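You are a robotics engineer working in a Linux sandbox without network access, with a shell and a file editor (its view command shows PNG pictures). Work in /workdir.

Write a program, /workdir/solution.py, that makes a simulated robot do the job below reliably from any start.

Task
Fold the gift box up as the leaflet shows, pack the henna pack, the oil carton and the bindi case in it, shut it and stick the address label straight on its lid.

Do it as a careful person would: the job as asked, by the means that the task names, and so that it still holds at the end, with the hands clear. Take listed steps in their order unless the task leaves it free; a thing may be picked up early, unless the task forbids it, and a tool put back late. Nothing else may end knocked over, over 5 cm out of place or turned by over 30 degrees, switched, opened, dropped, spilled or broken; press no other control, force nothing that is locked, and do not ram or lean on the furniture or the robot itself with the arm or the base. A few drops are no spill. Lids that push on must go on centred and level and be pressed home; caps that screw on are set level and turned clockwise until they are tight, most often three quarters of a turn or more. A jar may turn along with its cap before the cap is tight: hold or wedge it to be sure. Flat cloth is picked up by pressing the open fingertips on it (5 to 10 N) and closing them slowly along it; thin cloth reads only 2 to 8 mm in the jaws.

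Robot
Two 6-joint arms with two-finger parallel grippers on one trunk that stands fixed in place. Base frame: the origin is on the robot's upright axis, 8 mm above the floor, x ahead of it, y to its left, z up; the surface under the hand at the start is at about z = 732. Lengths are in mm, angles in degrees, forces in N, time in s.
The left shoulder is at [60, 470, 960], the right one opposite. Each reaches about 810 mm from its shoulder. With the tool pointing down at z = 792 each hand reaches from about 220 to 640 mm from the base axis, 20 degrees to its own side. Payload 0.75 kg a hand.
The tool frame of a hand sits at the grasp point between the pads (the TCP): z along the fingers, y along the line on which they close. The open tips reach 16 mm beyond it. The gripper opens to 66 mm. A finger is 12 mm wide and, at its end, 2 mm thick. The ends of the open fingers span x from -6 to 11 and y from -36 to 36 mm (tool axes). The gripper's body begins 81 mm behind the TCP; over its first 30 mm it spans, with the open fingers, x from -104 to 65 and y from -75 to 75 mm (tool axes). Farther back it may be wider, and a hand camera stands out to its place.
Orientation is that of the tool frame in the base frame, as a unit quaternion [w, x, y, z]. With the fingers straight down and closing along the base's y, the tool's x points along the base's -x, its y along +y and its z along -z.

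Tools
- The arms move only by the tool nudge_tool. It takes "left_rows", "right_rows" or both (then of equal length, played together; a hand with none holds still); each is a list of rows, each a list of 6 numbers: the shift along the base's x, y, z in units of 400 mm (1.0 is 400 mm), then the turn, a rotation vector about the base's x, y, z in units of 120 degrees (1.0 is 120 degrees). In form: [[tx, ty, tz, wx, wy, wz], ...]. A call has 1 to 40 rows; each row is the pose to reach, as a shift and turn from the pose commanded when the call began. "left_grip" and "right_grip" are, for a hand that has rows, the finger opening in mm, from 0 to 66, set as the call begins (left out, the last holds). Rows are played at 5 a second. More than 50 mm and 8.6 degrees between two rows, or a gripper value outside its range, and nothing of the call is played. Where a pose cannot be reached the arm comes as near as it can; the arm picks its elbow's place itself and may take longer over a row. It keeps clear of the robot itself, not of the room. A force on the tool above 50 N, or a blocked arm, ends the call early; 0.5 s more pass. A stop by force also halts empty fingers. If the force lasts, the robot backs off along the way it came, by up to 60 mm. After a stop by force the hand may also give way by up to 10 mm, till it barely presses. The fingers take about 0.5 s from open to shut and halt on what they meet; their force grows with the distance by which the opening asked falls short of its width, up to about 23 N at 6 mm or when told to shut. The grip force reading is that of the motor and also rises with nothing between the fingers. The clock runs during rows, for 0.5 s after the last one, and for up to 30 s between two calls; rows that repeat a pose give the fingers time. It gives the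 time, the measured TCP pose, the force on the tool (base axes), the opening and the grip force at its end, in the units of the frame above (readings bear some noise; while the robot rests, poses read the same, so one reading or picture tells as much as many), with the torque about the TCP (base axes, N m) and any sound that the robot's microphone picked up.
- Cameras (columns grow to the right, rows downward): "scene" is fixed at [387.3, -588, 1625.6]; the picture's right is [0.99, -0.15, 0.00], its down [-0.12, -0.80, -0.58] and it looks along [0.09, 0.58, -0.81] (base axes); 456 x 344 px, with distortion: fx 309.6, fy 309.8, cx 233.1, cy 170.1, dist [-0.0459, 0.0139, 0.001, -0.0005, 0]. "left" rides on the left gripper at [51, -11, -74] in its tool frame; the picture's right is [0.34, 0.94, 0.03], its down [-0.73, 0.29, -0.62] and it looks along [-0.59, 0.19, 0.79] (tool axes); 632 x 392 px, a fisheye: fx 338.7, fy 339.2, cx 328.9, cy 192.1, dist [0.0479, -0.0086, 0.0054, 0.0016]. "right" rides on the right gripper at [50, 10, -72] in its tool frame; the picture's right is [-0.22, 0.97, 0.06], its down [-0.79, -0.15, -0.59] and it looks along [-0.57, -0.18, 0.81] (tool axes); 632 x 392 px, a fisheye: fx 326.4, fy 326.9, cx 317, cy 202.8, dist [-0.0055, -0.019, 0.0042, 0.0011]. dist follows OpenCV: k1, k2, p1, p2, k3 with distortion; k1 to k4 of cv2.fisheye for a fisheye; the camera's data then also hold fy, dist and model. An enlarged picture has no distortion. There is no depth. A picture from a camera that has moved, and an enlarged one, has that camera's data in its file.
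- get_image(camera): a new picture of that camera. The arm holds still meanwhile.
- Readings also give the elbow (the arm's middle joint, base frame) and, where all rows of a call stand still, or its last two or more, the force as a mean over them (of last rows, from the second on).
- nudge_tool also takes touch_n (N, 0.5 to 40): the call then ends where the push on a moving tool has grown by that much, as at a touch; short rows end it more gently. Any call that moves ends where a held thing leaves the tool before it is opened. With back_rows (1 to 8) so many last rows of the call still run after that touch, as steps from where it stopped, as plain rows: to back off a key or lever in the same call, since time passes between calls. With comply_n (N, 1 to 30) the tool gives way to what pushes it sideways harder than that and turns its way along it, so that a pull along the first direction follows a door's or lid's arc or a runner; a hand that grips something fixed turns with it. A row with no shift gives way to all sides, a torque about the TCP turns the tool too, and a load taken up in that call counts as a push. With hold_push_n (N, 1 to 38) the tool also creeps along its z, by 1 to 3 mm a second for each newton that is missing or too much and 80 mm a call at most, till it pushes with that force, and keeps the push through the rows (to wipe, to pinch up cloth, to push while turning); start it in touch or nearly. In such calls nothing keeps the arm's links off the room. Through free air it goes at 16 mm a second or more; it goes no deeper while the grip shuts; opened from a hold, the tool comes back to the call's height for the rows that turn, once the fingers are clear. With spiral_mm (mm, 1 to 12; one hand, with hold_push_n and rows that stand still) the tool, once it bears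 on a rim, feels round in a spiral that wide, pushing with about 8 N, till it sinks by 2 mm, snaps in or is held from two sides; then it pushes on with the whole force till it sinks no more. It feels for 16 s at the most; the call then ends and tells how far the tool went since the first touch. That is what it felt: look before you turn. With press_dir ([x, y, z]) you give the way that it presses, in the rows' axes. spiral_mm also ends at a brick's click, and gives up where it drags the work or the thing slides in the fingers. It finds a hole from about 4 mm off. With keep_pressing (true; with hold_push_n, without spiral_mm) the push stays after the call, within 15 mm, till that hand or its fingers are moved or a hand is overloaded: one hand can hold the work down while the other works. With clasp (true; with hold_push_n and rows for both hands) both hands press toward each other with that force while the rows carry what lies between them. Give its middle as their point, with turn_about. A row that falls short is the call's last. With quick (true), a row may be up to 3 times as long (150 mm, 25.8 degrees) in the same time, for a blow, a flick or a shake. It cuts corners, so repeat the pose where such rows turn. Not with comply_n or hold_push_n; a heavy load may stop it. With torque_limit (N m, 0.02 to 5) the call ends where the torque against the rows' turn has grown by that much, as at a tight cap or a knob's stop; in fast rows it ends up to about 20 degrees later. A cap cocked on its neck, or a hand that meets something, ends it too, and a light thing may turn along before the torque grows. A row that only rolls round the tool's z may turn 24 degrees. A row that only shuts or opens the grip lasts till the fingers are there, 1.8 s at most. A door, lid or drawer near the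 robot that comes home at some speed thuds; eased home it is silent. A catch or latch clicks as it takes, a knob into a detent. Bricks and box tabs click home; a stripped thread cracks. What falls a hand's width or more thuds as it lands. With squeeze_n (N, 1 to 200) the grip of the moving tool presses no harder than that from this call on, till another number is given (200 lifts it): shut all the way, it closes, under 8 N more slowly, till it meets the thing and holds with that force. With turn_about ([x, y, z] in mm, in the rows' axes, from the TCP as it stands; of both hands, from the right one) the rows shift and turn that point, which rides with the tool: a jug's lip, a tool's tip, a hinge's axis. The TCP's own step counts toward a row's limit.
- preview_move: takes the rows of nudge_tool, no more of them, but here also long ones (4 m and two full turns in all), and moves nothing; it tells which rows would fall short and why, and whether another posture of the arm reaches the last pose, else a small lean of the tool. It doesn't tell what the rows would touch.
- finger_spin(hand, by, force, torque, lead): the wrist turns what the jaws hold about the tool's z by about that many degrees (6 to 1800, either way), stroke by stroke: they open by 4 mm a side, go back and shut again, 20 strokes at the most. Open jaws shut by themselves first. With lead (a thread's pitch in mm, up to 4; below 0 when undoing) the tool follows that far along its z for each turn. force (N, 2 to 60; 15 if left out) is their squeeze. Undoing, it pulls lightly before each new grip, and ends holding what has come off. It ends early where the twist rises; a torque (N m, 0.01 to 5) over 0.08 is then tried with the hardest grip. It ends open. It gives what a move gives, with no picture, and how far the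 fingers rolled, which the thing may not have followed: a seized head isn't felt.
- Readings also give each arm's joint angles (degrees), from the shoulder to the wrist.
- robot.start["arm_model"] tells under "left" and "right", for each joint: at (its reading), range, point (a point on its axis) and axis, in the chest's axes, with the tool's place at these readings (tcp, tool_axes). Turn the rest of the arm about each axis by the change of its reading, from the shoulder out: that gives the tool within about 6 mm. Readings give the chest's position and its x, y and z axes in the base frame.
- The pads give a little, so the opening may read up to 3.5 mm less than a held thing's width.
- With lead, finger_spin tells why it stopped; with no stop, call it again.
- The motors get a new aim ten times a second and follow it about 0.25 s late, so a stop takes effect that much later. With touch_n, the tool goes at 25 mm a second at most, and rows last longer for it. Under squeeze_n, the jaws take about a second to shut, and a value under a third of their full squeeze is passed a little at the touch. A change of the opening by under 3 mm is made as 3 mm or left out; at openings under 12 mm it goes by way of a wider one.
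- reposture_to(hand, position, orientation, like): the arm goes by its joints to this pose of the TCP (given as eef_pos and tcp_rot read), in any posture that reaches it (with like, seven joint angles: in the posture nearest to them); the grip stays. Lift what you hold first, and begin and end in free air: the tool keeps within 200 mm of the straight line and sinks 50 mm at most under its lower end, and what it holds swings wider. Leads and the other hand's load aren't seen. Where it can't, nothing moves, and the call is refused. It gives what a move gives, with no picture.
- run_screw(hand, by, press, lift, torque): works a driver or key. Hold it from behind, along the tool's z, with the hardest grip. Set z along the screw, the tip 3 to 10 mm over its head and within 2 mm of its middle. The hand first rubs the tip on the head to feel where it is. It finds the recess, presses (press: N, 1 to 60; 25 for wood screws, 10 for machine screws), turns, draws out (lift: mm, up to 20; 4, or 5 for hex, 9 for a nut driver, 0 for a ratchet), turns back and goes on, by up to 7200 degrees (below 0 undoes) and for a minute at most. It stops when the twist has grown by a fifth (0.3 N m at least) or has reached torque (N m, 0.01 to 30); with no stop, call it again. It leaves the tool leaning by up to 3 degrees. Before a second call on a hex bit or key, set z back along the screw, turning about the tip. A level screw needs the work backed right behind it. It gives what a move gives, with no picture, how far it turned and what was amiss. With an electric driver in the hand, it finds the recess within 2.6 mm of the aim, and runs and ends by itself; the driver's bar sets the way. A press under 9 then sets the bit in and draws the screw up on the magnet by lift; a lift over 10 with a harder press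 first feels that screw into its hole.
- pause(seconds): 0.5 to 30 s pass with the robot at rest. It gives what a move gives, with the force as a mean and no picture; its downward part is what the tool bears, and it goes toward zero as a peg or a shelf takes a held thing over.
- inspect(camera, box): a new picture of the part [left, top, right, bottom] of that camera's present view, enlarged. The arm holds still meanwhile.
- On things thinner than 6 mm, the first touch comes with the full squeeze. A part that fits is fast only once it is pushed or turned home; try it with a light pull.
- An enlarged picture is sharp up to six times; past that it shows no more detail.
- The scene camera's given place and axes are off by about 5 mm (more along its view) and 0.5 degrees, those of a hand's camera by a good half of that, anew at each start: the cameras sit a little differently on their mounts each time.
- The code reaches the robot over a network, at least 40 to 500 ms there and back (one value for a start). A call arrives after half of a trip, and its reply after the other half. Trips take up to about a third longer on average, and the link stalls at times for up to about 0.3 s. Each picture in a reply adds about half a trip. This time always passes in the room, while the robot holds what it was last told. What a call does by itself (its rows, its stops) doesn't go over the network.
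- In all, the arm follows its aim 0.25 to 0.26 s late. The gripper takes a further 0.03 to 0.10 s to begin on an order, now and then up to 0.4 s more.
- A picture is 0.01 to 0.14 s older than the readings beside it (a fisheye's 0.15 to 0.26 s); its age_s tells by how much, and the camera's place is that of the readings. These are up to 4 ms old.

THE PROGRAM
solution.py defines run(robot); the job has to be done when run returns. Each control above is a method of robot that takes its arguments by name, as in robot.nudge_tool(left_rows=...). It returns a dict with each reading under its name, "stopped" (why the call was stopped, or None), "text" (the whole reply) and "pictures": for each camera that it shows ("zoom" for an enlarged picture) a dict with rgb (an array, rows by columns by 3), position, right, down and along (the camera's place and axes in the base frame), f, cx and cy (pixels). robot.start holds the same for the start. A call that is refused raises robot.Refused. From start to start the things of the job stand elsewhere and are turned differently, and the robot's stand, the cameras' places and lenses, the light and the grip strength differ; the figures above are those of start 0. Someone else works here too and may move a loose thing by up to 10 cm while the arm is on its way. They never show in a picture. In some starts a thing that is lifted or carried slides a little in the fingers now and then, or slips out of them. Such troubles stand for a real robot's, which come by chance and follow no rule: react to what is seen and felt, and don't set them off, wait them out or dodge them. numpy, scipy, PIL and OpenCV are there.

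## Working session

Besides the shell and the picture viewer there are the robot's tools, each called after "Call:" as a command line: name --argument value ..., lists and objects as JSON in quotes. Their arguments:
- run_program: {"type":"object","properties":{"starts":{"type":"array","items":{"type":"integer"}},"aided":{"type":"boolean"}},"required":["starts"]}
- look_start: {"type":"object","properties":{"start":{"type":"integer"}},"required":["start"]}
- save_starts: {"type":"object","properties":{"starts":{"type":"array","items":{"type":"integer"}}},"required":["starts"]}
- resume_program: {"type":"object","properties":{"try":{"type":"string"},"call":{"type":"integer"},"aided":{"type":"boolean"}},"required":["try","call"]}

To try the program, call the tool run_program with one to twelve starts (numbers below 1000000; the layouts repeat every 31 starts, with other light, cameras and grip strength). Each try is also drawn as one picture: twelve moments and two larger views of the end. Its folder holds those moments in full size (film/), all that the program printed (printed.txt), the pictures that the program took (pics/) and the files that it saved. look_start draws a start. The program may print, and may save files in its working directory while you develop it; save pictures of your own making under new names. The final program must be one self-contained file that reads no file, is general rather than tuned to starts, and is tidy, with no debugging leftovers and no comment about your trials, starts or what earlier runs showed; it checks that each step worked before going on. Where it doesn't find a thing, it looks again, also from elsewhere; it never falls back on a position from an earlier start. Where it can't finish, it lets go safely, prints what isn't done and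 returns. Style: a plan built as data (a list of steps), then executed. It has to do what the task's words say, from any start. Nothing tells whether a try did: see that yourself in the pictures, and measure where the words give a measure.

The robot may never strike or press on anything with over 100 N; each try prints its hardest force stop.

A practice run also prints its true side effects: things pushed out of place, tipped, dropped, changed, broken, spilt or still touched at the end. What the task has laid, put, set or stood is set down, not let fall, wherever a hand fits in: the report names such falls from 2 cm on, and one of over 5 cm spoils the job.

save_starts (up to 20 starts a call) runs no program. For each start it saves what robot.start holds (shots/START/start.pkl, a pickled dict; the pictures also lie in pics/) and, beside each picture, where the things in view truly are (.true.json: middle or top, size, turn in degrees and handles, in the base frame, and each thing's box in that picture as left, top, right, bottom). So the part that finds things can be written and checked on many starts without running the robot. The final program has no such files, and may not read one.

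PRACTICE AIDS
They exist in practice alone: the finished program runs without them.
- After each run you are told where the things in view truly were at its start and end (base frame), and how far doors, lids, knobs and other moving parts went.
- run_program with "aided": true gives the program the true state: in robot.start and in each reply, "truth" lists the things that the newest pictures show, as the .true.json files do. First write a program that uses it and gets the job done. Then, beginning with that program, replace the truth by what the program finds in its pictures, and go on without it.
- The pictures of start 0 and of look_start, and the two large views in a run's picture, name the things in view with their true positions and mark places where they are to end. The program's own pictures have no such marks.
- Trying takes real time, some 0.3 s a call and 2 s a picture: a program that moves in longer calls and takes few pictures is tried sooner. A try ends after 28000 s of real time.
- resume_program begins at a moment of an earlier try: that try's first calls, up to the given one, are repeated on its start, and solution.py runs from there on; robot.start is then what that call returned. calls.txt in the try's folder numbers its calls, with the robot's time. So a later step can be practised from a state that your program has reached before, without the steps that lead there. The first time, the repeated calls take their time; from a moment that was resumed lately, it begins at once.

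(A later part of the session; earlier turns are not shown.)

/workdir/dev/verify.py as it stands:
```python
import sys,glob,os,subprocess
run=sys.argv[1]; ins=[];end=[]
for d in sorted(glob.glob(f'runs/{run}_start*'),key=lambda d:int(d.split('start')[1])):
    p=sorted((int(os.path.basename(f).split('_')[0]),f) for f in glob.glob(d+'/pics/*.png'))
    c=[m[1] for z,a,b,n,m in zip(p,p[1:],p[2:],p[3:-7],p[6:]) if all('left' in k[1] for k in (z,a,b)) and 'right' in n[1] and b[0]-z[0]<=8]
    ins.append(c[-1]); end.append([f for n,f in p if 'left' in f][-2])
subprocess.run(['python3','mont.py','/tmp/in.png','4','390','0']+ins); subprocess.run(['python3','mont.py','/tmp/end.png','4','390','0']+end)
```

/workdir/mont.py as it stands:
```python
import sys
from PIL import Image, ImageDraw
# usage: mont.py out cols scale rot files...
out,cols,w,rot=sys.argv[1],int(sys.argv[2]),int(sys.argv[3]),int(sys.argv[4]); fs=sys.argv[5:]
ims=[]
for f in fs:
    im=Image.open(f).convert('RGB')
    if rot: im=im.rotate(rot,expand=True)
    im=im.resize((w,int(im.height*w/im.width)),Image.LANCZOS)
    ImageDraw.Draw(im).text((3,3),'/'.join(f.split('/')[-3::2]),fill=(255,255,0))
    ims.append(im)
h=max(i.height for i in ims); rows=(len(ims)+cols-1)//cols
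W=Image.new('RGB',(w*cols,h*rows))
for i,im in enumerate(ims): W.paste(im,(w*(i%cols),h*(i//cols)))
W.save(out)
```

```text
truly, at the start (base frame, mm): gift box middle [333.0, -7.0, 744.0], turned -83.0 degrees; henna pack middle [343.0, 313.0, 759.0], turned -70.0 degrees; gift box inside top [337.0, -6.0, 745.0], turned -83.0 degrees; oil carton middle [418.0, 336.0, 763.0], turned -152.0 degrees; bindi case middle [521.0, 361.0, 759.0], turned -138.0 degrees; address label middle [377.0, -329.0, 818.0], turned -110.0 degrees; gift box back wall middle [410.0, 3.0, 744.0], turned to -0.0 degrees (shut 90.0, open 0.0); gift box right outer wall middle [347.0, -121.0, 744.0], turned to -0.0 degrees (shut 90.0, open 0.0); gift box front wall middle [256.0, -17.0, 744.0], turned to 0.0 degrees (shut 90.0, open 0.0); gift box right back ear middle [422.0, -103.0, 744.0], turned to 0.0 degrees (shut 90.0, open 0.0); gift box right wall top middle [351.0, -150.0, 744.0], turned to -0.0 degrees (shut 90.0, open 0.0); gift box right front ear middle [271.0, -123.0, 744.0], turned to -0.0 degrees (shut 90.0, open 0.0); gift box left outer wall middle [318.0, 107.0, 744.0], turned to -0.0 degrees (shut 90.0, open 0.0); gift box lid middle [486.0, 13.0, 744.0], turned to -0.0 degrees (shut 90.0, open 0.0); gift box left back ear middle [395.0, 109.0, 744.0], turned to 0.0 degrees (shut 90.0, open 0.0); gift box right inner wall middle [355.0, -179.0, 744.0], turned to -0.0 degrees (shut 90.0, open 0.0)
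truly, at the end (base frame, mm): address label middle [387.0, -5.0, 796.0], turned -93.0 degrees; label feeder middle [418.0, -344.0, 780.0], turned -110.0 degrees; gift board middle [433.0, 339.0, 747.0], turned 103.0 degrees; gift box right wall top middle [383.0, -90.0, 797.0], turned to 88.3 degrees (shut 90.0, open 0.0); gift box left wall top middle [388.0, 81.0, 797.0], turned to 94.9 degrees (shut 90.0, open 0.0); gift box right outer wall middle [383.0, -93.0, 771.0], turned to 89.5 degrees (shut 90.0, open 0.0); gift box right inner wall middle [383.0, -86.0, 772.0], turned to 90.9 degrees (shut 90.0, open 0.0); gift box right lid wing middle [384.0, -82.0, 776.0], turned to 88.8 degrees (shut 90.0, open 0.0); gift box left outer wall middle [388.0, 84.0, 771.0], turned to 89.5 degrees (shut 90.0, open 0.0); gift box left inner wall middle [388.0, 77.0, 771.0], turned to 84.4 degrees (shut 90.0, open 0.0); gift box lid middle [386.0, -4.0, 795.0], turned to 91.5 degrees (shut 90.0, open 0.0)
truly, parts that move: gift box back wall turns from 90 (shut) to 0 (open) degrees: -0 at the start, -0 to 109.5 on the way, 91.2 at the end; gift box right outer wall turns from 90 (shut) to 0 (open) degrees: -0 at the start, -0.1 to 91.8 on the way, 89.5 at the end; gift box front wall turns from 90 (shut) to 0 (open) degrees: 0 at the start, 0 to 136.6 on the way, 89.3 at the end; gift box right back ear turns from 90 (shut) to 0 (open) degrees: 0 at the start, -1.1 to 153.4 on the way, 89.4 at the end; gift box right wall top turns from 90 (shut) to 0 (open) degrees: -0 at the start, -0 to 97.8 on the way, 88.3 at the end; gift box right front ear turns from 90 (shut) to 0 (open) degrees: -0 at the start, -4 to 155.9 on the way, 89.4 at the end; gift box left outer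 wall turns from 90 (shut) to 0 (open) degrees: -0 at the start, -0 to 90.5 on the way, 89.5 at the end; gift box lid turns from 90 (shut) to 0 (open) degrees: -0 at the start, -3.6 to 91.5 on the way, 91.5 at the end
The box is folded, packed, shut and labelled.

start 151: the program ran to its end; ended at 1661 s after 755 calls; force stops 0; side effects: none; picture: runs/135_start151/film.png
truly, at the start (base frame, mm): gift box middle [228.0, -45.0, 740.0], turned -94.0 degrees; henna pack middle [382.0, 217.0, 755.0], turned 88.0 degrees; gift box inside top [232.0, -46.0, 741.0], turned -94.0 degrees; oil carton middle [445.0, 244.0, 757.0], turned 173.0 degrees; bindi case middle [539.0, 259.0, 754.0], turned 95.0 degrees; address label middle [233.0, -447.0, 814.0], turned -121.0 degrees; gift box back wall middle [306.0, -50.0, 740.0], turned to -0.0 degrees (shut 90.0, open 0.0); gift box lid middle [382.0, -55.0, 740.0], turned to -0.0 degrees (shut 90.0, open 0.0); gift box right lid wing middle [377.0, -151.0, 740.0], turned to 0.0 degrees (shut 90.0, open 0.0); gift box right back ear middle [298.0, -157.0, 740.0], turned to 0.0 degrees (shut 90.0, open 0.0); gift board middle [460.0, 229.0, 742.0], turned 105.0 degrees; gift box tuck flap middle [455.0, -60.0, 740.0], turned to -0.0 degrees (shut 90.0, open 0.0); gift box right outer wall middle [221.0, -160.0, 740.0], turned to -0.0 degrees (shut 90.0, open 0.0); gift box left lid wing middle [389.0, 40.0, 740.0], turned to 0.0 degrees (shut 90.0, open 0.0); gift box left back ear middle [311.0, 57.0, 740.0], turned to 0.0 degrees (shut 90.0, open 0.0); gift box right wall top middle [219.0, -190.0, 740.0], turned to -0.0 degrees (shut 90.0, open 0.0)
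truly, at the end (base frame, mm): address label middle [377.0, -3.0, 793.0], turned -92.0 degrees; label feeder middle [291.0, -481.0, 776.0], turned -131.0 degrees; gift board middle [459.0, 229.0, 742.0], turned 105.0 degrees; gift box right wall top middle [375.0, -89.0, 793.0], turned to 94.8 degrees (shut 90.0, open 0.0); gift box left wall top middle [379.0, 81.0, 793.0], turned to 94.8 degrees (shut 90.0, open 0.0); gift box right outer wall middle [374.0, -93.0, 767.0], turned to 89.5 degrees (shut 90.0, open 0.0); gift box left outer wall middle [379.0, 84.0, 767.0], turned to 89.5 degrees (shut 90.0, open 0.0); gift box right inner wall middle [375.0, -86.0, 767.0], turned to 84.4 degrees (shut 90.0, open 0.0); gift box right lid wing middle [375.0, -82.0, 771.0], turned to 88.8 degrees (shut 90.0, open 0.0); gift box left inner wall middle [379.0, 77.0, 767.0], turned to 84.4 degrees (shut 90.0, open 0.0); gift box lid middle [377.0, -4.0, 791.0], turned to 91.5 degrees (shut 90.0, open 0.0)
truly, parts that move: gift box back wall turns from 90 (shut) to 0 (open) degrees: -0 at the start, -0 to 106.9 on the way, 91.1 at the end; gift box lid turns from 90 (shut) to 0 (open) degrees: -0 at the start, -1.6 to 91.5 on the way, 91.5 at the end; gift box right lid wing turns from 90 (shut) to 0 (open) degrees: 0 at the start, -0.4 to 145.1 on the way, 88.8 at the end; gift box right back ear turns from 90 (shut) to 0 (open) degrees: 0 at the start, -1.2 to 152.6 on the way, 89.4 at the end; gift box tuck flap turns from 90 (shut) to 0 (open) degrees: -0 at the start, -0 to 116.8 on the way, 88 at the end; gift box right outer wall turns from 90 (shut) to 0 (open) degrees: -0 at the start, -0 to 91.8 on the way, 89.5 at the end; gift box left lid wing turns from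 90 (shut) to 0 (open) degrees: 0 at the start, -16.6 to 144.4 on the way, 88.8 at the end; gift box left back ear turns from 90 (shut) to 0 (open) degrees: 0 at the start, -2.7 to 150.5 on the way, 89.4 at the end
The box is folded, packed, shut and labelled.

start 152: the program ran to its end; ended at 1479 s after 700 calls; force stops 0; side effects: none; picture: runs/135_start152/film.png
truly, at the start (base frame, mm): gift box middle [379.0, -63.0, 735.0], turned -45.0 degrees; henna pack middle [534.0, 266.0, 751.0], turned 18.0 degrees; gift box inside top [382.0, -60.0, 737.0], turned -45.0 degrees; oil carton middle [508.0, 361.0, 753.0], turned -66.0 degrees; bindi case middle [540.0, 429.0, 750.0], turned -88.0 degrees; address label middle [424.0, -343.0, 809.0], turned -92.0 degrees; gift box front wall middle [324.0, -117.0, 735.0], turned to 0.0 degrees (shut 90.0, open 0.0); gift box left lid wing middle [422.0, 115.0, 735.0], turned to 0.0 degrees (shut 90.0, open 0.0); gift box left front ear middle [249.0, -40.0, 735.0], turned to -0.0 degrees (shut 90.0, open 0.0); gift box left back ear middle [358.0, 67.0, 735.0], turned to 0.0 degrees (shut 90.0, open 0.0); gift box right front ear middle [400.0, -193.0, 735.0], turned to -0.0 degrees (shut 90.0, open 0.0); gift box left outer wall middle [298.0, 19.0, 735.0], turned to -0.0 degrees (shut 90.0, open 0.0); gift box right outer wall middle [460.0, -144.0, 735.0], turned to -0.0 degrees (shut 90.0, open 0.0); gift box back wall middle [435.0, -8.0, 735.0], turned to -0.0 degrees (shut 90.0, open 0.0); gift box left wall top middle [277.0, 40.0, 735.0], turned to -0.0 degrees (shut 90.0, open 0.0); gift box right wall top middle [481.0, -166.0, 735.0], turned to -0.0 degrees (shut 90.0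, open 0.0)
truly, at the end (base frame, mm): address label middle [390.0, 26.0, 788.0], turned -84.0 degrees; label feeder middle [468.0, -344.0, 771.0], turned -92.0 degrees; gift board middle [526.0, 349.0, 738.0], turned 177.0 degrees; gift box left wall top middle [382.0, 112.0, 788.0], turned to 88.9 degrees (shut 90.0, open 0.0); gift box left outer wall middle [382.0, 115.0, 762.0], turned to 89.5 degrees (shut 90.0, open 0.0); gift box left inner wall middle [382.0, 108.0, 763.0], turned to 90.3 degrees (shut 90.0, open 0.0); gift box right wall top middle [398.0, -58.0, 788.0], turned to 93.4 degrees (shut 90.0, open 0.0); gift box right front ear middle [369.0, -60.0, 761.0], turned to 89.4 degrees (shut 90.0, open 0.0); gift box right outer wall middle [398.0, -61.0, 762.0], turned to 89.5 degrees (shut 90.0, open 0.0); gift box right inner wall middle [398.0, -54.0, 762.0], turned to 85.8 degrees (shut 90.0, open 0.0); gift box right lid wing middle [398.0, -50.0, 767.0], turned to 88.8 degrees (shut 90.0, open 0.0); gift box lid middle [390.0, 27.0, 786.0], turned to 91.5 degrees (shut 90.0, open 0.0); gift box front wall middle [338.0, 22.0, 762.0], turned to 89.3 degrees (shut 90.0, open 0.0); gift box tuck flap middle [341.0, 22.0, 761.0], turned to 88.0 degrees (shut 90.0, open 0.0); gift box back wall middle [441.0, 32.0, 762.0], turned to 91.2 degrees (shut 90.0, open 0.0)
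truly, parts that move: gift box front wall turns from 90 (shut) to 0 (open) degrees: 0 at the start, 0 to 136.1 on the way, 89.3 at the end; gift box left lid wing turns from 90 (shut) to 0 (open) degrees: 0 at the start, -1 to 149.3 on the way, 88.8 at the end; gift box left front ear turns from 90 (shut) to 0 (open) degrees: -0 at the start, -3.3 to 154.1 on the way, 89.4 at the end; gift box left back ear turns from 90 (shut) to 0 (open) degrees: 0 at the start, -1 to 156.1 on the way, 89.4 at the end; gift box right front ear turns from 90 (shut) to 0 (open) degrees: -0 at the start, -3.3 to 159.7 on the way, 89.4 at the end; gift box left outer wall turns from 90 (shut) to 0 (open) degrees: -0 at the start, -0.1 to 90.6 on the way, 89.5 at the end; gift box right outer wall turns from 90 (shut) to 0 (open) degrees: -0 at the start, -0.1 to 91.8 on the way, 89.5 at the end; gift box back wall turns from 90 (shut) to 0 (open) degrees: -0 at the start, -0 to 109.3 on the way, 91.2 at the end
Trouble at 'pack the henna pack': the henna pack slipped out of the fingers.
The box is folded, packed, shut and labelled.

start 153: the program ran to its end; ended at 1694 s after 692 calls; force stops 0; side effects: none; picture: runs/135_start153/film.png
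truly, at the start (base frame, mm): gift box middle [298.0, 33.0, 742.0], turned -35.0 degrees; henna pack middle [384.0, 481.0, 757.0], turned 138.0 degrees; gift box inside top [300.0, 37.0, 743.0], turned -35.0 degrees; oil carton middle [340.0, 431.0, 759.0], turned 17.0 degrees; bindi case middle [290.0, 383.0, 756.0], turned -24.0 degrees; address label middle [407.0, -298.0, 815.0], turned -51.0 degrees; gift box front wall middle [253.0, -30.0, 742.0], turned to 0.0 degrees (shut 90.0, open 0.0); gift box right front ear middle [341.0, -91.0, 742.0], turned to -0.0 degrees (shut 90.0, open 0.0); gift box right outer wall middle [392.0, -33.0, 742.0], turned to -0.0 degrees (shut 90.0, open 0.0); gift box back wall middle [343.0, 97.0, 742.0], turned to -0.0 degrees (shut 90.0, open 0.0); gift box right wall top middle [416.0, -51.0, 742.0], turned to -0.0 degrees (shut 90.0, open 0.0); gift box left front ear middle [166.0, 33.0, 742.0], turned to -0.0 degrees (shut 90.0, open 0.0); gift board middle [325.0, 431.0, 744.0], turned -50.0 degrees; gift box left outer wall middle [204.0, 100.0, 742.0], turned to -0.0 degrees (shut 90.0, open 0.0); gift box right back ear middle [430.0, 34.0, 742.0], turned to 0.0 degrees (shut 90.0, open 0.0); gift box right inner wall middle [440.0, -67.0, 742.0], turned to -0.0 degrees (shut 90.0, open 0.0)
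truly, at the end (base frame, mm): address label middle [395.0, -7.0, 794.0], turned -89.0 degrees; gift board middle [325.0, 431.0, 744.0], turned -50.0 degrees; label feeder middle [441.0, -270.0, 778.0], turned -51.0 degrees; gift box right wall top middle [394.0, -90.0, 795.0], turned to 86.3 degrees (shut 90.0, open 0.0); gift box left wall top middle [390.0, 81.0, 794.0], turned to 94.9 degrees (shut 90.0, open 0.0); gift box right outer wall middle [394.0, -93.0, 768.0], turned to 89.5 degrees (shut 90.0, open 0.0); gift box left outer wall middle [389.0, 84.0, 768.0], turned to 89.5 degrees (shut 90.0, open 0.0); gift box right inner wall middle [394.0, -86.0, 769.0], turned to 92.9 degrees (shut 90.0, open 0.0); gift box right lid wing middle [395.0, -82.0, 773.0], turned to 88.8 degrees (shut 90.0, open 0.0); gift box left inner wall middle [390.0, 77.0, 768.0], turned to 84.3 degrees (shut 90.0, open 0.0); gift box lid middle [392.0, -4.0, 792.0], turned to 91.5 degrees (shut 90.0, open 0.0)
truly, parts that move: gift box front wall turns from 90 (shut) to 0 (open) degrees: 0 at the start, 0 to 139 on the way, 89.3 at the end; gift box right front ear turns from 90 (shut) to 0 (open) degrees: -0 at the start, -9 to 158.4 on the way, 89.4 at the end; gift box right outer wall turns from 90 (shut) to 0 (open) degrees: -0 at the start, -1 to 91.1 on the way, 89.5 at the end; gift box back wall turns from 90 (shut) to 0 (open) degrees: -0 at the start, -0 to 109.4 on the way, 91.2 at the end; gift box right wall top turns from 90 (shut) to 0 (open) degrees: -0 at the start, -0.6 to 99.1 on the way, 86.3 at the end; gift box left front ear turns from 90 (shut) to 0 (open) degrees: -0 at the start, -9 to 154.1 on the way, 89.4 at the end; gift box left outer wall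 turns from 90 (shut) to 0 (open) degrees: -0 at the start, -0 to 90.5 on the way, 89.5 at the end; gift box right back ear turns from 90 (shut) to 0 (open) degrees: 0 at the start, -5.6 to 150.8 on the way, 89.4 at the end
The box is folded, packed, shut and labelled.

start 154: the program ran to its end; ended at 1475 s after 665 calls; force stops 0; side effects: none; picture: runs/135_start154/film.png
truly, at the start (base frame, mm): gift box middle [366.0, -70.0, 751.0], turned -100.0 degrees; henna pack middle [472.0, 287.0, 766.0], turned 14.0 degrees; gift box inside top [370.0, -71.0, 752.0], turned -100.0 degrees; oil carton middle [442.0, 353.0, 768.0], turned -123.0 degrees; bindi case middle [399.0, 449.0, 766.0], turned -83.0 degrees; address label middle [446.0, -357.0, 824.0], turned -70.0 degrees; gift box front wall middle [290.0, -57.0, 751.0], turned to 0.0 degrees (shut 90.0, open 0.0); gift box left front ear middle [309.0, 49.0, 751.0], turned to -0.0 degrees (shut 90.0, open 0.0); gift box right front ear middle [273.0, -163.0, 751.0], turned to -0.0 degrees (shut 90.0, open 0.0); gift box left outer wall middle [386.0, 43.0, 751.0], turned to -0.0 degrees (shut 90.0, open 0.0); gift board middle [434.0, 364.0, 753.0], turned -164.0 degrees; gift box right outer wall middle [347.0, -183.0, 751.0], turned to -0.0 degrees (shut 90.0, open 0.0); gift box left wall top middle [391.0, 73.0, 751.0], turned to -0.0 degrees (shut 90.0, open 0.0); gift box left inner wall middle [396.0, 101.0, 751.0], turned to -0.0 degrees (shut 90.0, open 0.0); gift box back wall middle [443.0, -83.0, 751.0], turned to -0.0 degrees (shut 90.0, open 0.0); gift box right wall top middle [342.0, -213.0, 751.0], turned to -0.0 degrees (shut 90.0, open 0.0)
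truly, at the end (base frame, mm): gift box middle [387.0, 0.0, 751.0], turned -90.0 degrees; address label middle [446.0, -357.0, 824.0], turned -70.0 degrees; gift board middle [433.0, 364.0, 753.0], turned -164.0 degrees; label feeder middle [487.0, -342.0, 787.0], turned -70.0 degrees; gift box left wall top middle [387.0, 85.0, 803.0], turned to 94.5 degrees (shut 90.0, open 0.0); gift box right wall top middle [387.0, -85.0, 803.0], turned to 94.9 degrees (shut 90.0, open 0.0); gift box left lid wing middle [384.0, 77.0, 799.0], turned to 89.8 degrees (shut 90.0, open 0.0); gift box right lid wing middle [384.0, -78.0, 799.0], turned to 88.3 degrees (shut 90.0, open 0.0); gift box left outer wall middle [387.0, 88.0, 777.0], turned to 89.5 degrees (shut 90.0, open 0.0); gift box right outer wall middle [387.0, -89.0, 777.0], turned to 89.5 degrees (shut 90.0, open 0.0); gift box left inner wall middle [387.0, 81.0, 777.0], turned to 84.7 degrees (shut 90.0, open 0.0); gift box right inner wall middle [387.0, -81.0, 777.0], turned to 84.3 degrees (shut 90.0, open 0.0); gift box lid middle [390.0, 0.0, 817.0], turned to 74.2 degrees (shut 90.0, open 0.0); gift box tuck flap middle [340.0, 0.0, 807.0], turned to 100.7 degrees (shut 90.0, open 0.0); gift box front wall middle [335.0, 0.0, 777.0], turned to 89.5 degrees (shut 90.0, open 0.0)
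truly, parts that move: gift box front wall turns from 90 (shut) to 0 (open) degrees: 0 at the start, 0 to 137 on the way, 89.5 at the end; gift box left front ear turns from 90 (shut) to 0 (open) degrees: -0 at the start, -5 to 162.5 on the way, 89.6 at the end; gift box right front ear turns from 90 (shut) to 0 (open) degrees: -0 at the start, -5 to 160.5 on the way, 89.4 at the end; gift box left outer wall turns from 90 (shut) to 0 (open) degrees: -0 at the start, -0 to 90.5 on the way, 89.5 at the end; gift box right outer wall turns from 90 (shut) to 0 (open) degrees: -0 at the start, -0.7 to 92.1 on the way, 89.5 at the end; gift box left wall top turns from 90 (shut) to 0 (open) degrees: -0 at the start, -0.5 to 99.2 on the way, 94.5 at the end; gift box left inner wall turns from 90 (shut) to 0 (open) degrees: -0 at the start, -0 to 110.3 on the way, 84.7 at the end; gift box back wall turns from 90 (shut) to 0 (open) degrees: -0 at the start, -0 to 109.3 on the way, 90.4 at the end
Could not shut the lid: its check failed. Not done: shut the lid; peel the label off its feeder; stick the label on the lid.

start 155: the program ran to its end; ended at 1477 s after 701 calls; force stops 0; side effects: none; picture: runs/135_start155/film.png
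truly, at the start (base frame, mm): gift box middle [367.0, 45.0, 734.0], turned -72.0 degrees; henna pack middle [540.0, 341.0, 749.0], turned 67.0 degrees; gift box inside top [371.0, 46.0, 735.0], turned -72.0 degrees; oil carton middle [470.0, 352.0, 752.0], turned 85.0 degrees; bindi case middle [412.0, 369.0, 748.0], turned 121.0 degrees; address label middle [425.0, -357.0, 808.0], turned -62.0 degrees; gift box right front ear middle [326.0, -80.0, 734.0], turned to -0.0 degrees (shut 90.0, open 0.0); gift box right outer wall middle [402.0, -65.0, 734.0], turned to -0.0 degrees (shut 90.0, open 0.0); gift box front wall middle [293.0, 22.0, 734.0], turned to 0.0 degrees (shut 90.0, open 0.0); gift box right wall top middle [411.0, -93.0, 734.0], turned to -0.0 degrees (shut 90.0, open 0.0); gift box right inner wall middle [419.0, -121.0, 734.0], turned to -0.0 degrees (shut 90.0, open 0.0); gift box right back ear middle [472.0, -34.0, 734.0], turned to 0.0 degrees (shut 90.0, open 0.0); gift box back wall middle [441.0, 69.0, 734.0], turned to -0.0 degrees (shut 90.0, open 0.0); gift board middle [478.0, 366.0, 736.0], turned -102.0 degrees; gift box left front ear middle [261.0, 124.0, 734.0], turned to -0.0 degrees (shut 90.0, open 0.0); gift box left outer wall middle [332.0, 155.0, 734.0], turned to -0.0 degrees (shut 90.0, open 0.0)
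truly, at the end (base frame, mm): gift box inside top [380.0, 3.0, 735.0], turned -91.0 degrees; address label middle [378.0, 4.0, 786.0], turned -91.0 degrees; label feeder middle [464.0, -336.0, 770.0], turned -62.0 degrees; gift board middle [478.0, 366.0, 736.0], turned -102.0 degrees; gift box left wall top middle [378.0, 89.0, 787.0], turned to 84.9 degrees (shut 90.0, open 0.0); gift box right wall top middle [374.0, -82.0, 787.0], turned to 86.5 degrees (shut 90.0, open 0.0); gift box left outer wall middle [378.0, 92.0, 761.0], turned to 89.5 degrees (shut 90.0, open 0.0); gift box right outer wall middle [374.0, -85.0, 761.0], turned to 89.5 degrees (shut 90.0, open 0.0); gift box left inner wall middle [378.0, 85.0, 762.0], turned to 94.3 degrees (shut 90.0, open 0.0); gift box right inner wall middle [374.0, -78.0, 762.0], turned to 92.7 degrees (shut 90.0, open 0.0); gift box right lid wing middle [375.0, -74.0, 765.0], turned to 88.8 degrees (shut 90.0, open 0.0); gift box lid middle [376.0, 3.0, 785.0], turned to 91.5 degrees (shut 90.0, open 0.0)
truly, parts that move: gift box right front ear turns from 90 (shut) to 0 (open) degrees: -0 at the start, -5.6 to 159.5 on the way, 89.4 at the end; gift box right outer wall turns from 90 (shut) to 0 (open) degrees: -0 at the start, -0.4 to 91.9 on the way, 89.5 at the end; gift box front wall turns from 90 (shut) to 0 (open) degrees: 0 at the start, 0 to 137.3 on the way, 89.3 at the end; gift box right wall top turns from 90 (shut) to 0 (open) degrees: -0 at the start, -0.6 to 99.4 on the way, 86.5 at the end; gift box right inner wall turns from 90 (shut) to 0 (open) degrees: -0 at the start, -0 to 110.3 on the way, 92.7 at the end; gift box right back ear turns from 90 (shut) to 0 (open) degrees: 0 at the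 start, -3.1 to 150.8 on the way, 89.4 at the end; gift box back wall turns from 90 (shut) to 0 (open) degrees: -0 at the start, -0 to 108.4 on the way, 91.1 at the end; gift box left front ear turns from 90 (shut) to 0 (open) degrees: -0 at the start, -5.6 to 153.4 on the way, 89.4 at the end
The box is folded, packed, shut and labelled.

start 156: the program ran to its end; ended at 1484 s after 681 calls; force stops 0; side effects: none; picture: runs/135_start156/film.png
truly, at the start (base frame, mm): gift box middle [384.0, 35.0, 745.0], turned -93.0 degrees; henna pack middle [612.0, 349.0, 759.0], turned 135.0 degrees; gift box inside top [388.0, 34.0, 746.0], turned -93.0 degrees; oil carton middle [575.0, 295.0, 761.0], turned 101.0 degrees; bindi case middle [511.0, 272.0, 759.0], turned 57.0 degrees; address label middle [411.0, -401.0, 818.0], turned -70.0 degrees; gift box right outer wall middle [377.0, -80.0, 745.0], turned to -0.0 degrees (shut 90.0, open 0.0); gift box right front ear middle [301.0, -68.0, 745.0], turned to -0.0 degrees (shut 90.0, open 0.0); gift box right wall top middle [376.0, -110.0, 745.0], turned to -0.0 degrees (shut 90.0, open 0.0); gift box right inner wall middle [374.0, -139.0, 745.0], turned to -0.0 degrees (shut 90.0, open 0.0); gift box left inner wall middle [394.0, 208.0, 745.0], turned to -0.0 degrees (shut 90.0, open 0.0); gift box left wall top middle [392.0, 179.0, 745.0], turned to -0.0 degrees (shut 90.0, open 0.0); gift box left outer wall middle [390.0, 149.0, 745.0], turned to -0.0 degrees (shut 90.0, open 0.0); gift box left front ear middle [313.0, 146.0, 745.0], turned to -0.0 degrees (shut 90.0, open 0.0); gift box right back ear middle [454.0, -77.0, 745.0], turned to 0.0 degrees (shut 90.0, open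 0.0); gift box front wall middle [306.0, 39.0, 745.0], turned to 0.0 degrees (shut 90.0, open 0.0)
truly, at the end (base frame, mm): gift box inside top [382.0, -2.0, 746.0], turned -91.0 degrees; address label middle [380.0, -2.0, 797.0], turned -92.0 degrees; label feeder middle [452.0, -387.0, 781.0], turned -70.0 degrees; gift board middle [562.0, 313.0, 747.0], turned -58.0 degrees; gift box left wall top middle [380.0, 84.0, 798.0], turned to 88.6 degrees (shut 90.0, open 0.0); gift box right wall top middle [377.0, -87.0, 797.0], turned to 94.8 degrees (shut 90.0, open 0.0); gift box left outer wall middle [380.0, 87.0, 771.0], turned to 89.5 degrees (shut 90.0, open 0.0); gift box right outer wall middle [377.0, -90.0, 771.0], turned to 89.5 degrees (shut 90.0, open 0.0); gift box left inner wall middle [380.0, 80.0, 772.0], turned to 90.6 degrees (shut 90.0, open 0.0); gift box right inner wall middle [377.0, -83.0, 771.0], turned to 84.4 degrees (shut 90.0, open 0.0); gift box right lid wing middle [378.0, -79.0, 776.0], turned to 88.8 degrees (shut 90.0, open 0.0); gift box lid middle [379.0, -2.0, 795.0], turned to 91.5 degrees (shut 90.0, open 0.0)
truly, parts that move: gift box right outer wall turns from 90 (shut) to 0 (open) degrees: -0 at the start, -0 to 91.2 on the way, 89.5 at the end; gift box right front ear turns from 90 (shut) to 0 (open) degrees: -0 at the start, -5.9 to 158.7 on the way, 89.4 at the end; gift box right wall top turns from 90 (shut) to 0 (open) degrees: -0 at the start, -0 to 96.1 on the way, 94.8 at the end; gift box right inner wall turns from 90 (shut) to 0 (open) degrees: -0 at the start, -0 to 112.5 on the way, 84.4 at the end; gift box left inner wall turns from 90 (shut) to 0 (open) degrees: -0 at the start, -0 to 112.4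 on the way, 90.6 at the end; gift box left wall top turns from 90 (shut) to 0 (open) degrees: -0 at the start, -0.6 to 98.4 on the way, 88.6 at the end; gift box left outer wall turns from 90 (shut) to 0 (open) degrees: -0 at the start, -0.1 to 90.5 on the way, 89.5 at the end; gift box left front ear turns from 90 (shut) to 0 (open) degrees: -0 at the start, -5.9 to 162.6 on the way, 89.5 at the end
The box is folded, packed, shut and labelled.

start 157: the program ran to its end; ended at 1482 s after 699 calls; force stops 0; side effects: none; picture: runs/135_start157/film.png
truly, at the start (base frame, mm): gift box middle [312.0, -44.0, 734.0], turned -92.0 degrees; henna pack middle [542.0, 218.0, 749.0], turned 53.0 degrees; gift box inside top [316.0, -44.0, 736.0], turned -92.0 degrees; oil carton middle [458.0, 249.0, 752.0], turned 137.0 degrees; bindi case middle [383.0, 272.0, 748.0], turned -21.0 degrees; address label middle [319.0, -390.0, 808.0], turned -98.0 degrees; gift box left inner wall middle [319.0, 129.0, 734.0], turned to -0.0 degrees (shut 90.0, open 0.0); gift board middle [457.0, 234.0, 737.0], turned -110.0 degrees; gift box left wall top middle [318.0, 100.0, 734.0], turned to -0.0 degrees (shut 90.0, open 0.0); gift box left back ear middle [393.0, 60.0, 734.0], turned to 0.0 degrees (shut 90.0, open 0.0); gift box left outer wall middle [317.0, 71.0, 734.0], turned to -0.0 degrees (shut 90.0, open 0.0); gift box right outer wall middle [308.0, -159.0, 734.0], turned to -0.0 degrees (shut 90.0, open 0.0); gift box right wall top middle [307.0, -189.0, 734.0], turned to -0.0 degrees (shut 90.0, open 0.0); gift box right back ear middle [385.0, -154.0, 734.0], turned to 0.0 degrees (shut 90.0, open 0.0); gift box right inner wall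 middle [306.0, -218.0, 734.0], turned to -0.0 degrees (shut 90.0, open 0.0); gift box left lid wing middle [471.0, 46.0, 734.0], turned to 0.0 degrees (shut 90.0, open 0.0)
truly, at the end (base frame, mm): address label middle [390.0, 0.0, 787.0], turned -92.0 degrees; label feeder middle [363.0, -396.0, 770.0], turned -98.0 degrees; gift board middle [459.0, 231.0, 737.0], turned -110.0 degrees; gift box right wall top middle [387.0, -87.0, 787.0], turned to 94.1 degrees (shut 90.0, open 0.0); gift box left wall top middle [392.0, 84.0, 787.0], turned to 94.8 degrees (shut 90.0, open 0.0); gift box right outer wall middle [387.0, -90.0, 761.0], turned to 89.5 degrees (shut 90.0, open 0.0); gift box left outer wall middle [392.0, 87.0, 761.0], turned to 89.5 degrees (shut 90.0, open 0.0); gift box right inner wall middle [387.0, -83.0, 761.0], turned to 85.1 degrees (shut 90.0, open 0.0); gift box right lid wing middle [388.0, -79.0, 766.0], turned to 89.2 degrees (shut 90.0, open 0.0); gift box left inner wall middle [392.0, 80.0, 761.0], turned to 84.4 degrees (shut 90.0, open 0.0); gift box lid middle [390.0, -1.0, 785.0], turned to 91.5 degrees (shut 90.0, open 0.0)
truly, parts that move: gift box left inner wall turns from 90 (shut) to 0 (open) degrees: -0 at the start, -0 to 112.3 on the way, 84.4 at the end; gift box left wall top turns from 90 (shut) to 0 (open) degrees: -0 at the start, -0.5 to 98.7 on the way, 94.8 at the end; gift box left back ear turns from 90 (shut) to 0 (open) degrees: 0 at the start, -5.6 to 151.5 on the way, 89.4 at the end; gift box left outer wall turns from 90 (shut) to 0 (open) degrees: -0 at the start, -0.1 to 90.5 on the way, 89.5 at the end; gift box right outer wall turns from 90 (shut) to 0 (open) degrees: -0 at the start,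 -0 to 91.1 on the way, 89.5 at the end; gift box right wall top turns from 90 (shut) to 0 (open) degrees: -0 at the start, -0 to 98.2 on the way, 94.1 at the end; gift box right back ear turns from 90 (shut) to 0 (open) degrees: 0 at the start, -1 to 154.4 on the way, 89.4 at the end; gift box right inner wall turns from 90 (shut) to 0 (open) degrees: -0 at the start, -0 to 113.1 on the way, 85.1 at the end
The box is folded, packed, shut and labelled.

start 158: the program ran to its end; ended at 1645 s after 741 calls; force stops 0; side effects: none; picture: runs/135_start158/film.png
truly, at the start (base frame, mm): gift box middle [294.0, -52.0, 746.0], turned -97.0 degrees; henna pack middle [625.0, 145.0, 761.0], turned -146.0 degrees; gift box inside top [298.0, -52.0, 748.0], turned -97.0 degrees; oil carton middle [584.0, 219.0, 764.0], turned 1.0 degrees; bindi case middle [530.0, 274.0, 760.0], turned -108.0 degrees; address label middle [296.0, -378.0, 820.0], turned -118.0 degrees; gift box left inner wall middle [314.0, 121.0, 746.0], turned to -0.0 degrees (shut 90.0, open 0.0); gift box left wall top middle [311.0, 92.0, 746.0], turned to -0.0 degrees (shut 90.0, open 0.0); gift box right outer wall middle [281.0, -166.0, 746.0], turned to -0.0 degrees (shut 90.0, open 0.0); gift box left outer wall middle [308.0, 62.0, 746.0], turned to -0.0 degrees (shut 90.0, open 0.0); gift box right front ear middle [206.0, -150.0, 746.0], turned to -0.0 degrees (shut 90.0, open 0.0); gift box right wall top middle [277.0, -196.0, 746.0], turned to -0.0 degrees (shut 90.0, open 0.0); gift box left back ear middle [383.0, 46.0, 746.0], turned to 0.0 degrees (shut 90.0, open 0.0); gift box front wall middle [217.0, -43.0, 746.0], turned to 0.0 degrees (shut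 90.0, open 0.0); gift box right inner wall middle [274.0, -225.0, 746.0], turned to -0.0 degrees (shut 90.0, open 0.0); gift box right back ear middle [358.0, -167.0, 746.0], turned to 0.0 degrees (shut 90.0, open 0.0)
truly, at the end (base frame, mm): address label middle [393.0, 2.0, 799.0], turned -96.0 degrees; label feeder middle [335.0, -399.0, 782.0], turned -118.0 degrees; gift box right wall top middle [387.0, -91.0, 800.0], turned to 82.4 degrees (shut 90.0, open 0.0); gift box left wall top middle [403.0, 79.0, 799.0], turned to 94.8 degrees (shut 90.0, open 0.0); gift box right outer wall middle [387.0, -94.0, 773.0], turned to 89.5 degrees (shut 90.0, open 0.0); gift box right inner wall middle [388.0, -87.0, 774.0], turned to 96.8 degrees (shut 90.0, open 0.0); gift box right lid wing middle [389.0, -83.0, 778.0], turned to 88.8 degrees (shut 90.0, open 0.0); gift box left outer wall middle [403.0, 82.0, 773.0], turned to 89.5 degrees (shut 90.0, open 0.0); gift box left inner wall middle [402.0, 75.0, 773.0], turned to 84.4 degrees (shut 90.0, open 0.0); gift board middle [581.0, 203.0, 749.0], turned -151.0 degrees; gift box lid middle [396.0, -6.0, 797.0], turned to 91.5 degrees (shut 90.0, open 0.0)
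truly, parts that move: gift box left inner wall turns from 90 (shut) to 0 (open) degrees: -0 at the start, -0 to 111.9 on the way, 84.4 at the end; gift box left wall top turns from 90 (shut) to 0 (open) degrees: -0 at the start, -0.6 to 98.5 on the way, 94.8 at the end; gift box right outer wall turns from 90 (shut) to 0 (open) degrees: -0 at the start, -0.5 to 91 on the way, 89.5 at the end; gift box left outer wall turns from 90 (shut) to 0 (open) degrees: -0 at the start, -0.1 to 90.5 on the way, 89.5 at the end; gift box right front ear turns from 90 (shut) to 0 (open) degrees: -0 at the start, -6.2 to 154.2 on the way, 89.4 at the end; gift box right wall top turns from 90 (shut) to 0 (open) degrees: -0 at the start, -0 to 96.8 on the way, 82.4 at the end; gift box left back ear turns from 90 (shut) to 0 (open) degrees: 0 at the start, -5.6 to 151 on the way, 89.4 at the end; gift box front wall turns from 90 (shut) to 0 (open) degrees: 0 at the start, 0 to 137.6 on the way, 89.3 at the end
The box is folded, packed, shut and labelled.
```

```bash
cd /workdir && cmp solution.py dev/solution_135.py && echo same && ls runs | tail -14 && python3 dev/verify.py 135 && python3 mont.py /tmp/a.png 3 520 0 $(ls runs/135_start154/pics/*.png | tail -9) && cat runs/135_start154/printed.txt | tail -20 && tail -60 runs/135_start154/calls.txt | cut -c1-160
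```

```text
same
135_start146
135_start147
135_start149
135_start150
135_start151
135_start152
135_start153
135_start154
135_start155
135_start156
135_start157
135_start158
x115
x128
Could not shut the lid: its check failed. Not done: shut the lid; peel the label off its feeder; stick the label on the lid.
606 1310.7 s nudge_tool
607 1312.0 s nudge_tool
608 1313.4 s nudge_tool
609 1316.9 s nudge_tool
610 1320.4 s nudge_tool
611 1325.5 s nudge_tool
612 1327.3 s nudge_tool
613 1331.6 s nudge_tool
614 1333.6 s nudge_tool
615 1333.8 s get_image
616 1334.0 s get_image
617 1337.3 s nudge_tool
618 1337.5 s get_image
619 1340.6 s nudge_tool
620 1347.3 s nudge_tool
621 1349.5 s nudge_tool
622 1351.0 s nudge_tool
623 1352.6 s nudge_tool
624 1355.1 s nudge_tool
625 1356.5 s nudge_tool
626 1360.4 s nudge_tool
627 1361.5 s nudge_tool
628 1364.0 s nudge_tool
629 1365.6 s nudge_tool
630 1381.3 s pause
631 1384.0 s nudge_tool
632 1386.1 s nudge_tool
633 1388.1 s nudge_tool
634 1392.4 s nudge_tool
635 1394.3 s nudge_tool
636 1394.4 s get_image
637 1394.6 s get_image
638 1398.0 s nudge_tool
639 1398.1 s get_image
640 1401.3 s nudge_tool
641 1409.4 s nudge_tool
642 1411.7 s nudge_tool
643 1413.1 s nudge_tool
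644 1415.2 s nudge_tool
645 1416.4 s nudge_tool
646 1418.1 s nudge_tool
647 1433.8 s pause
648 1436.4 s nudge_tool
649 1438.5 s nudge_tool
650 1440.6 s nudge_tool
651 1444.8 s nudge_tool
652 1446.7 s nudge_tool
653 1446.8 s get_image
654 1447.0 s get_image
655 1450.4 s nudge_tool
656 1450.5 s get_image
657 1453.7 s nudge_tool
658 1457.5 s nudge_tool
659 1458.6 s nudge_tool
660 1460.3 s nudge_tool
661 1461.3 s nudge_tool
662 1462.4 s nudge_tool
663 1464.0 s nudge_tool
664 1469.7 s nudge_tool
665 1475.0 s nudge_tool
```

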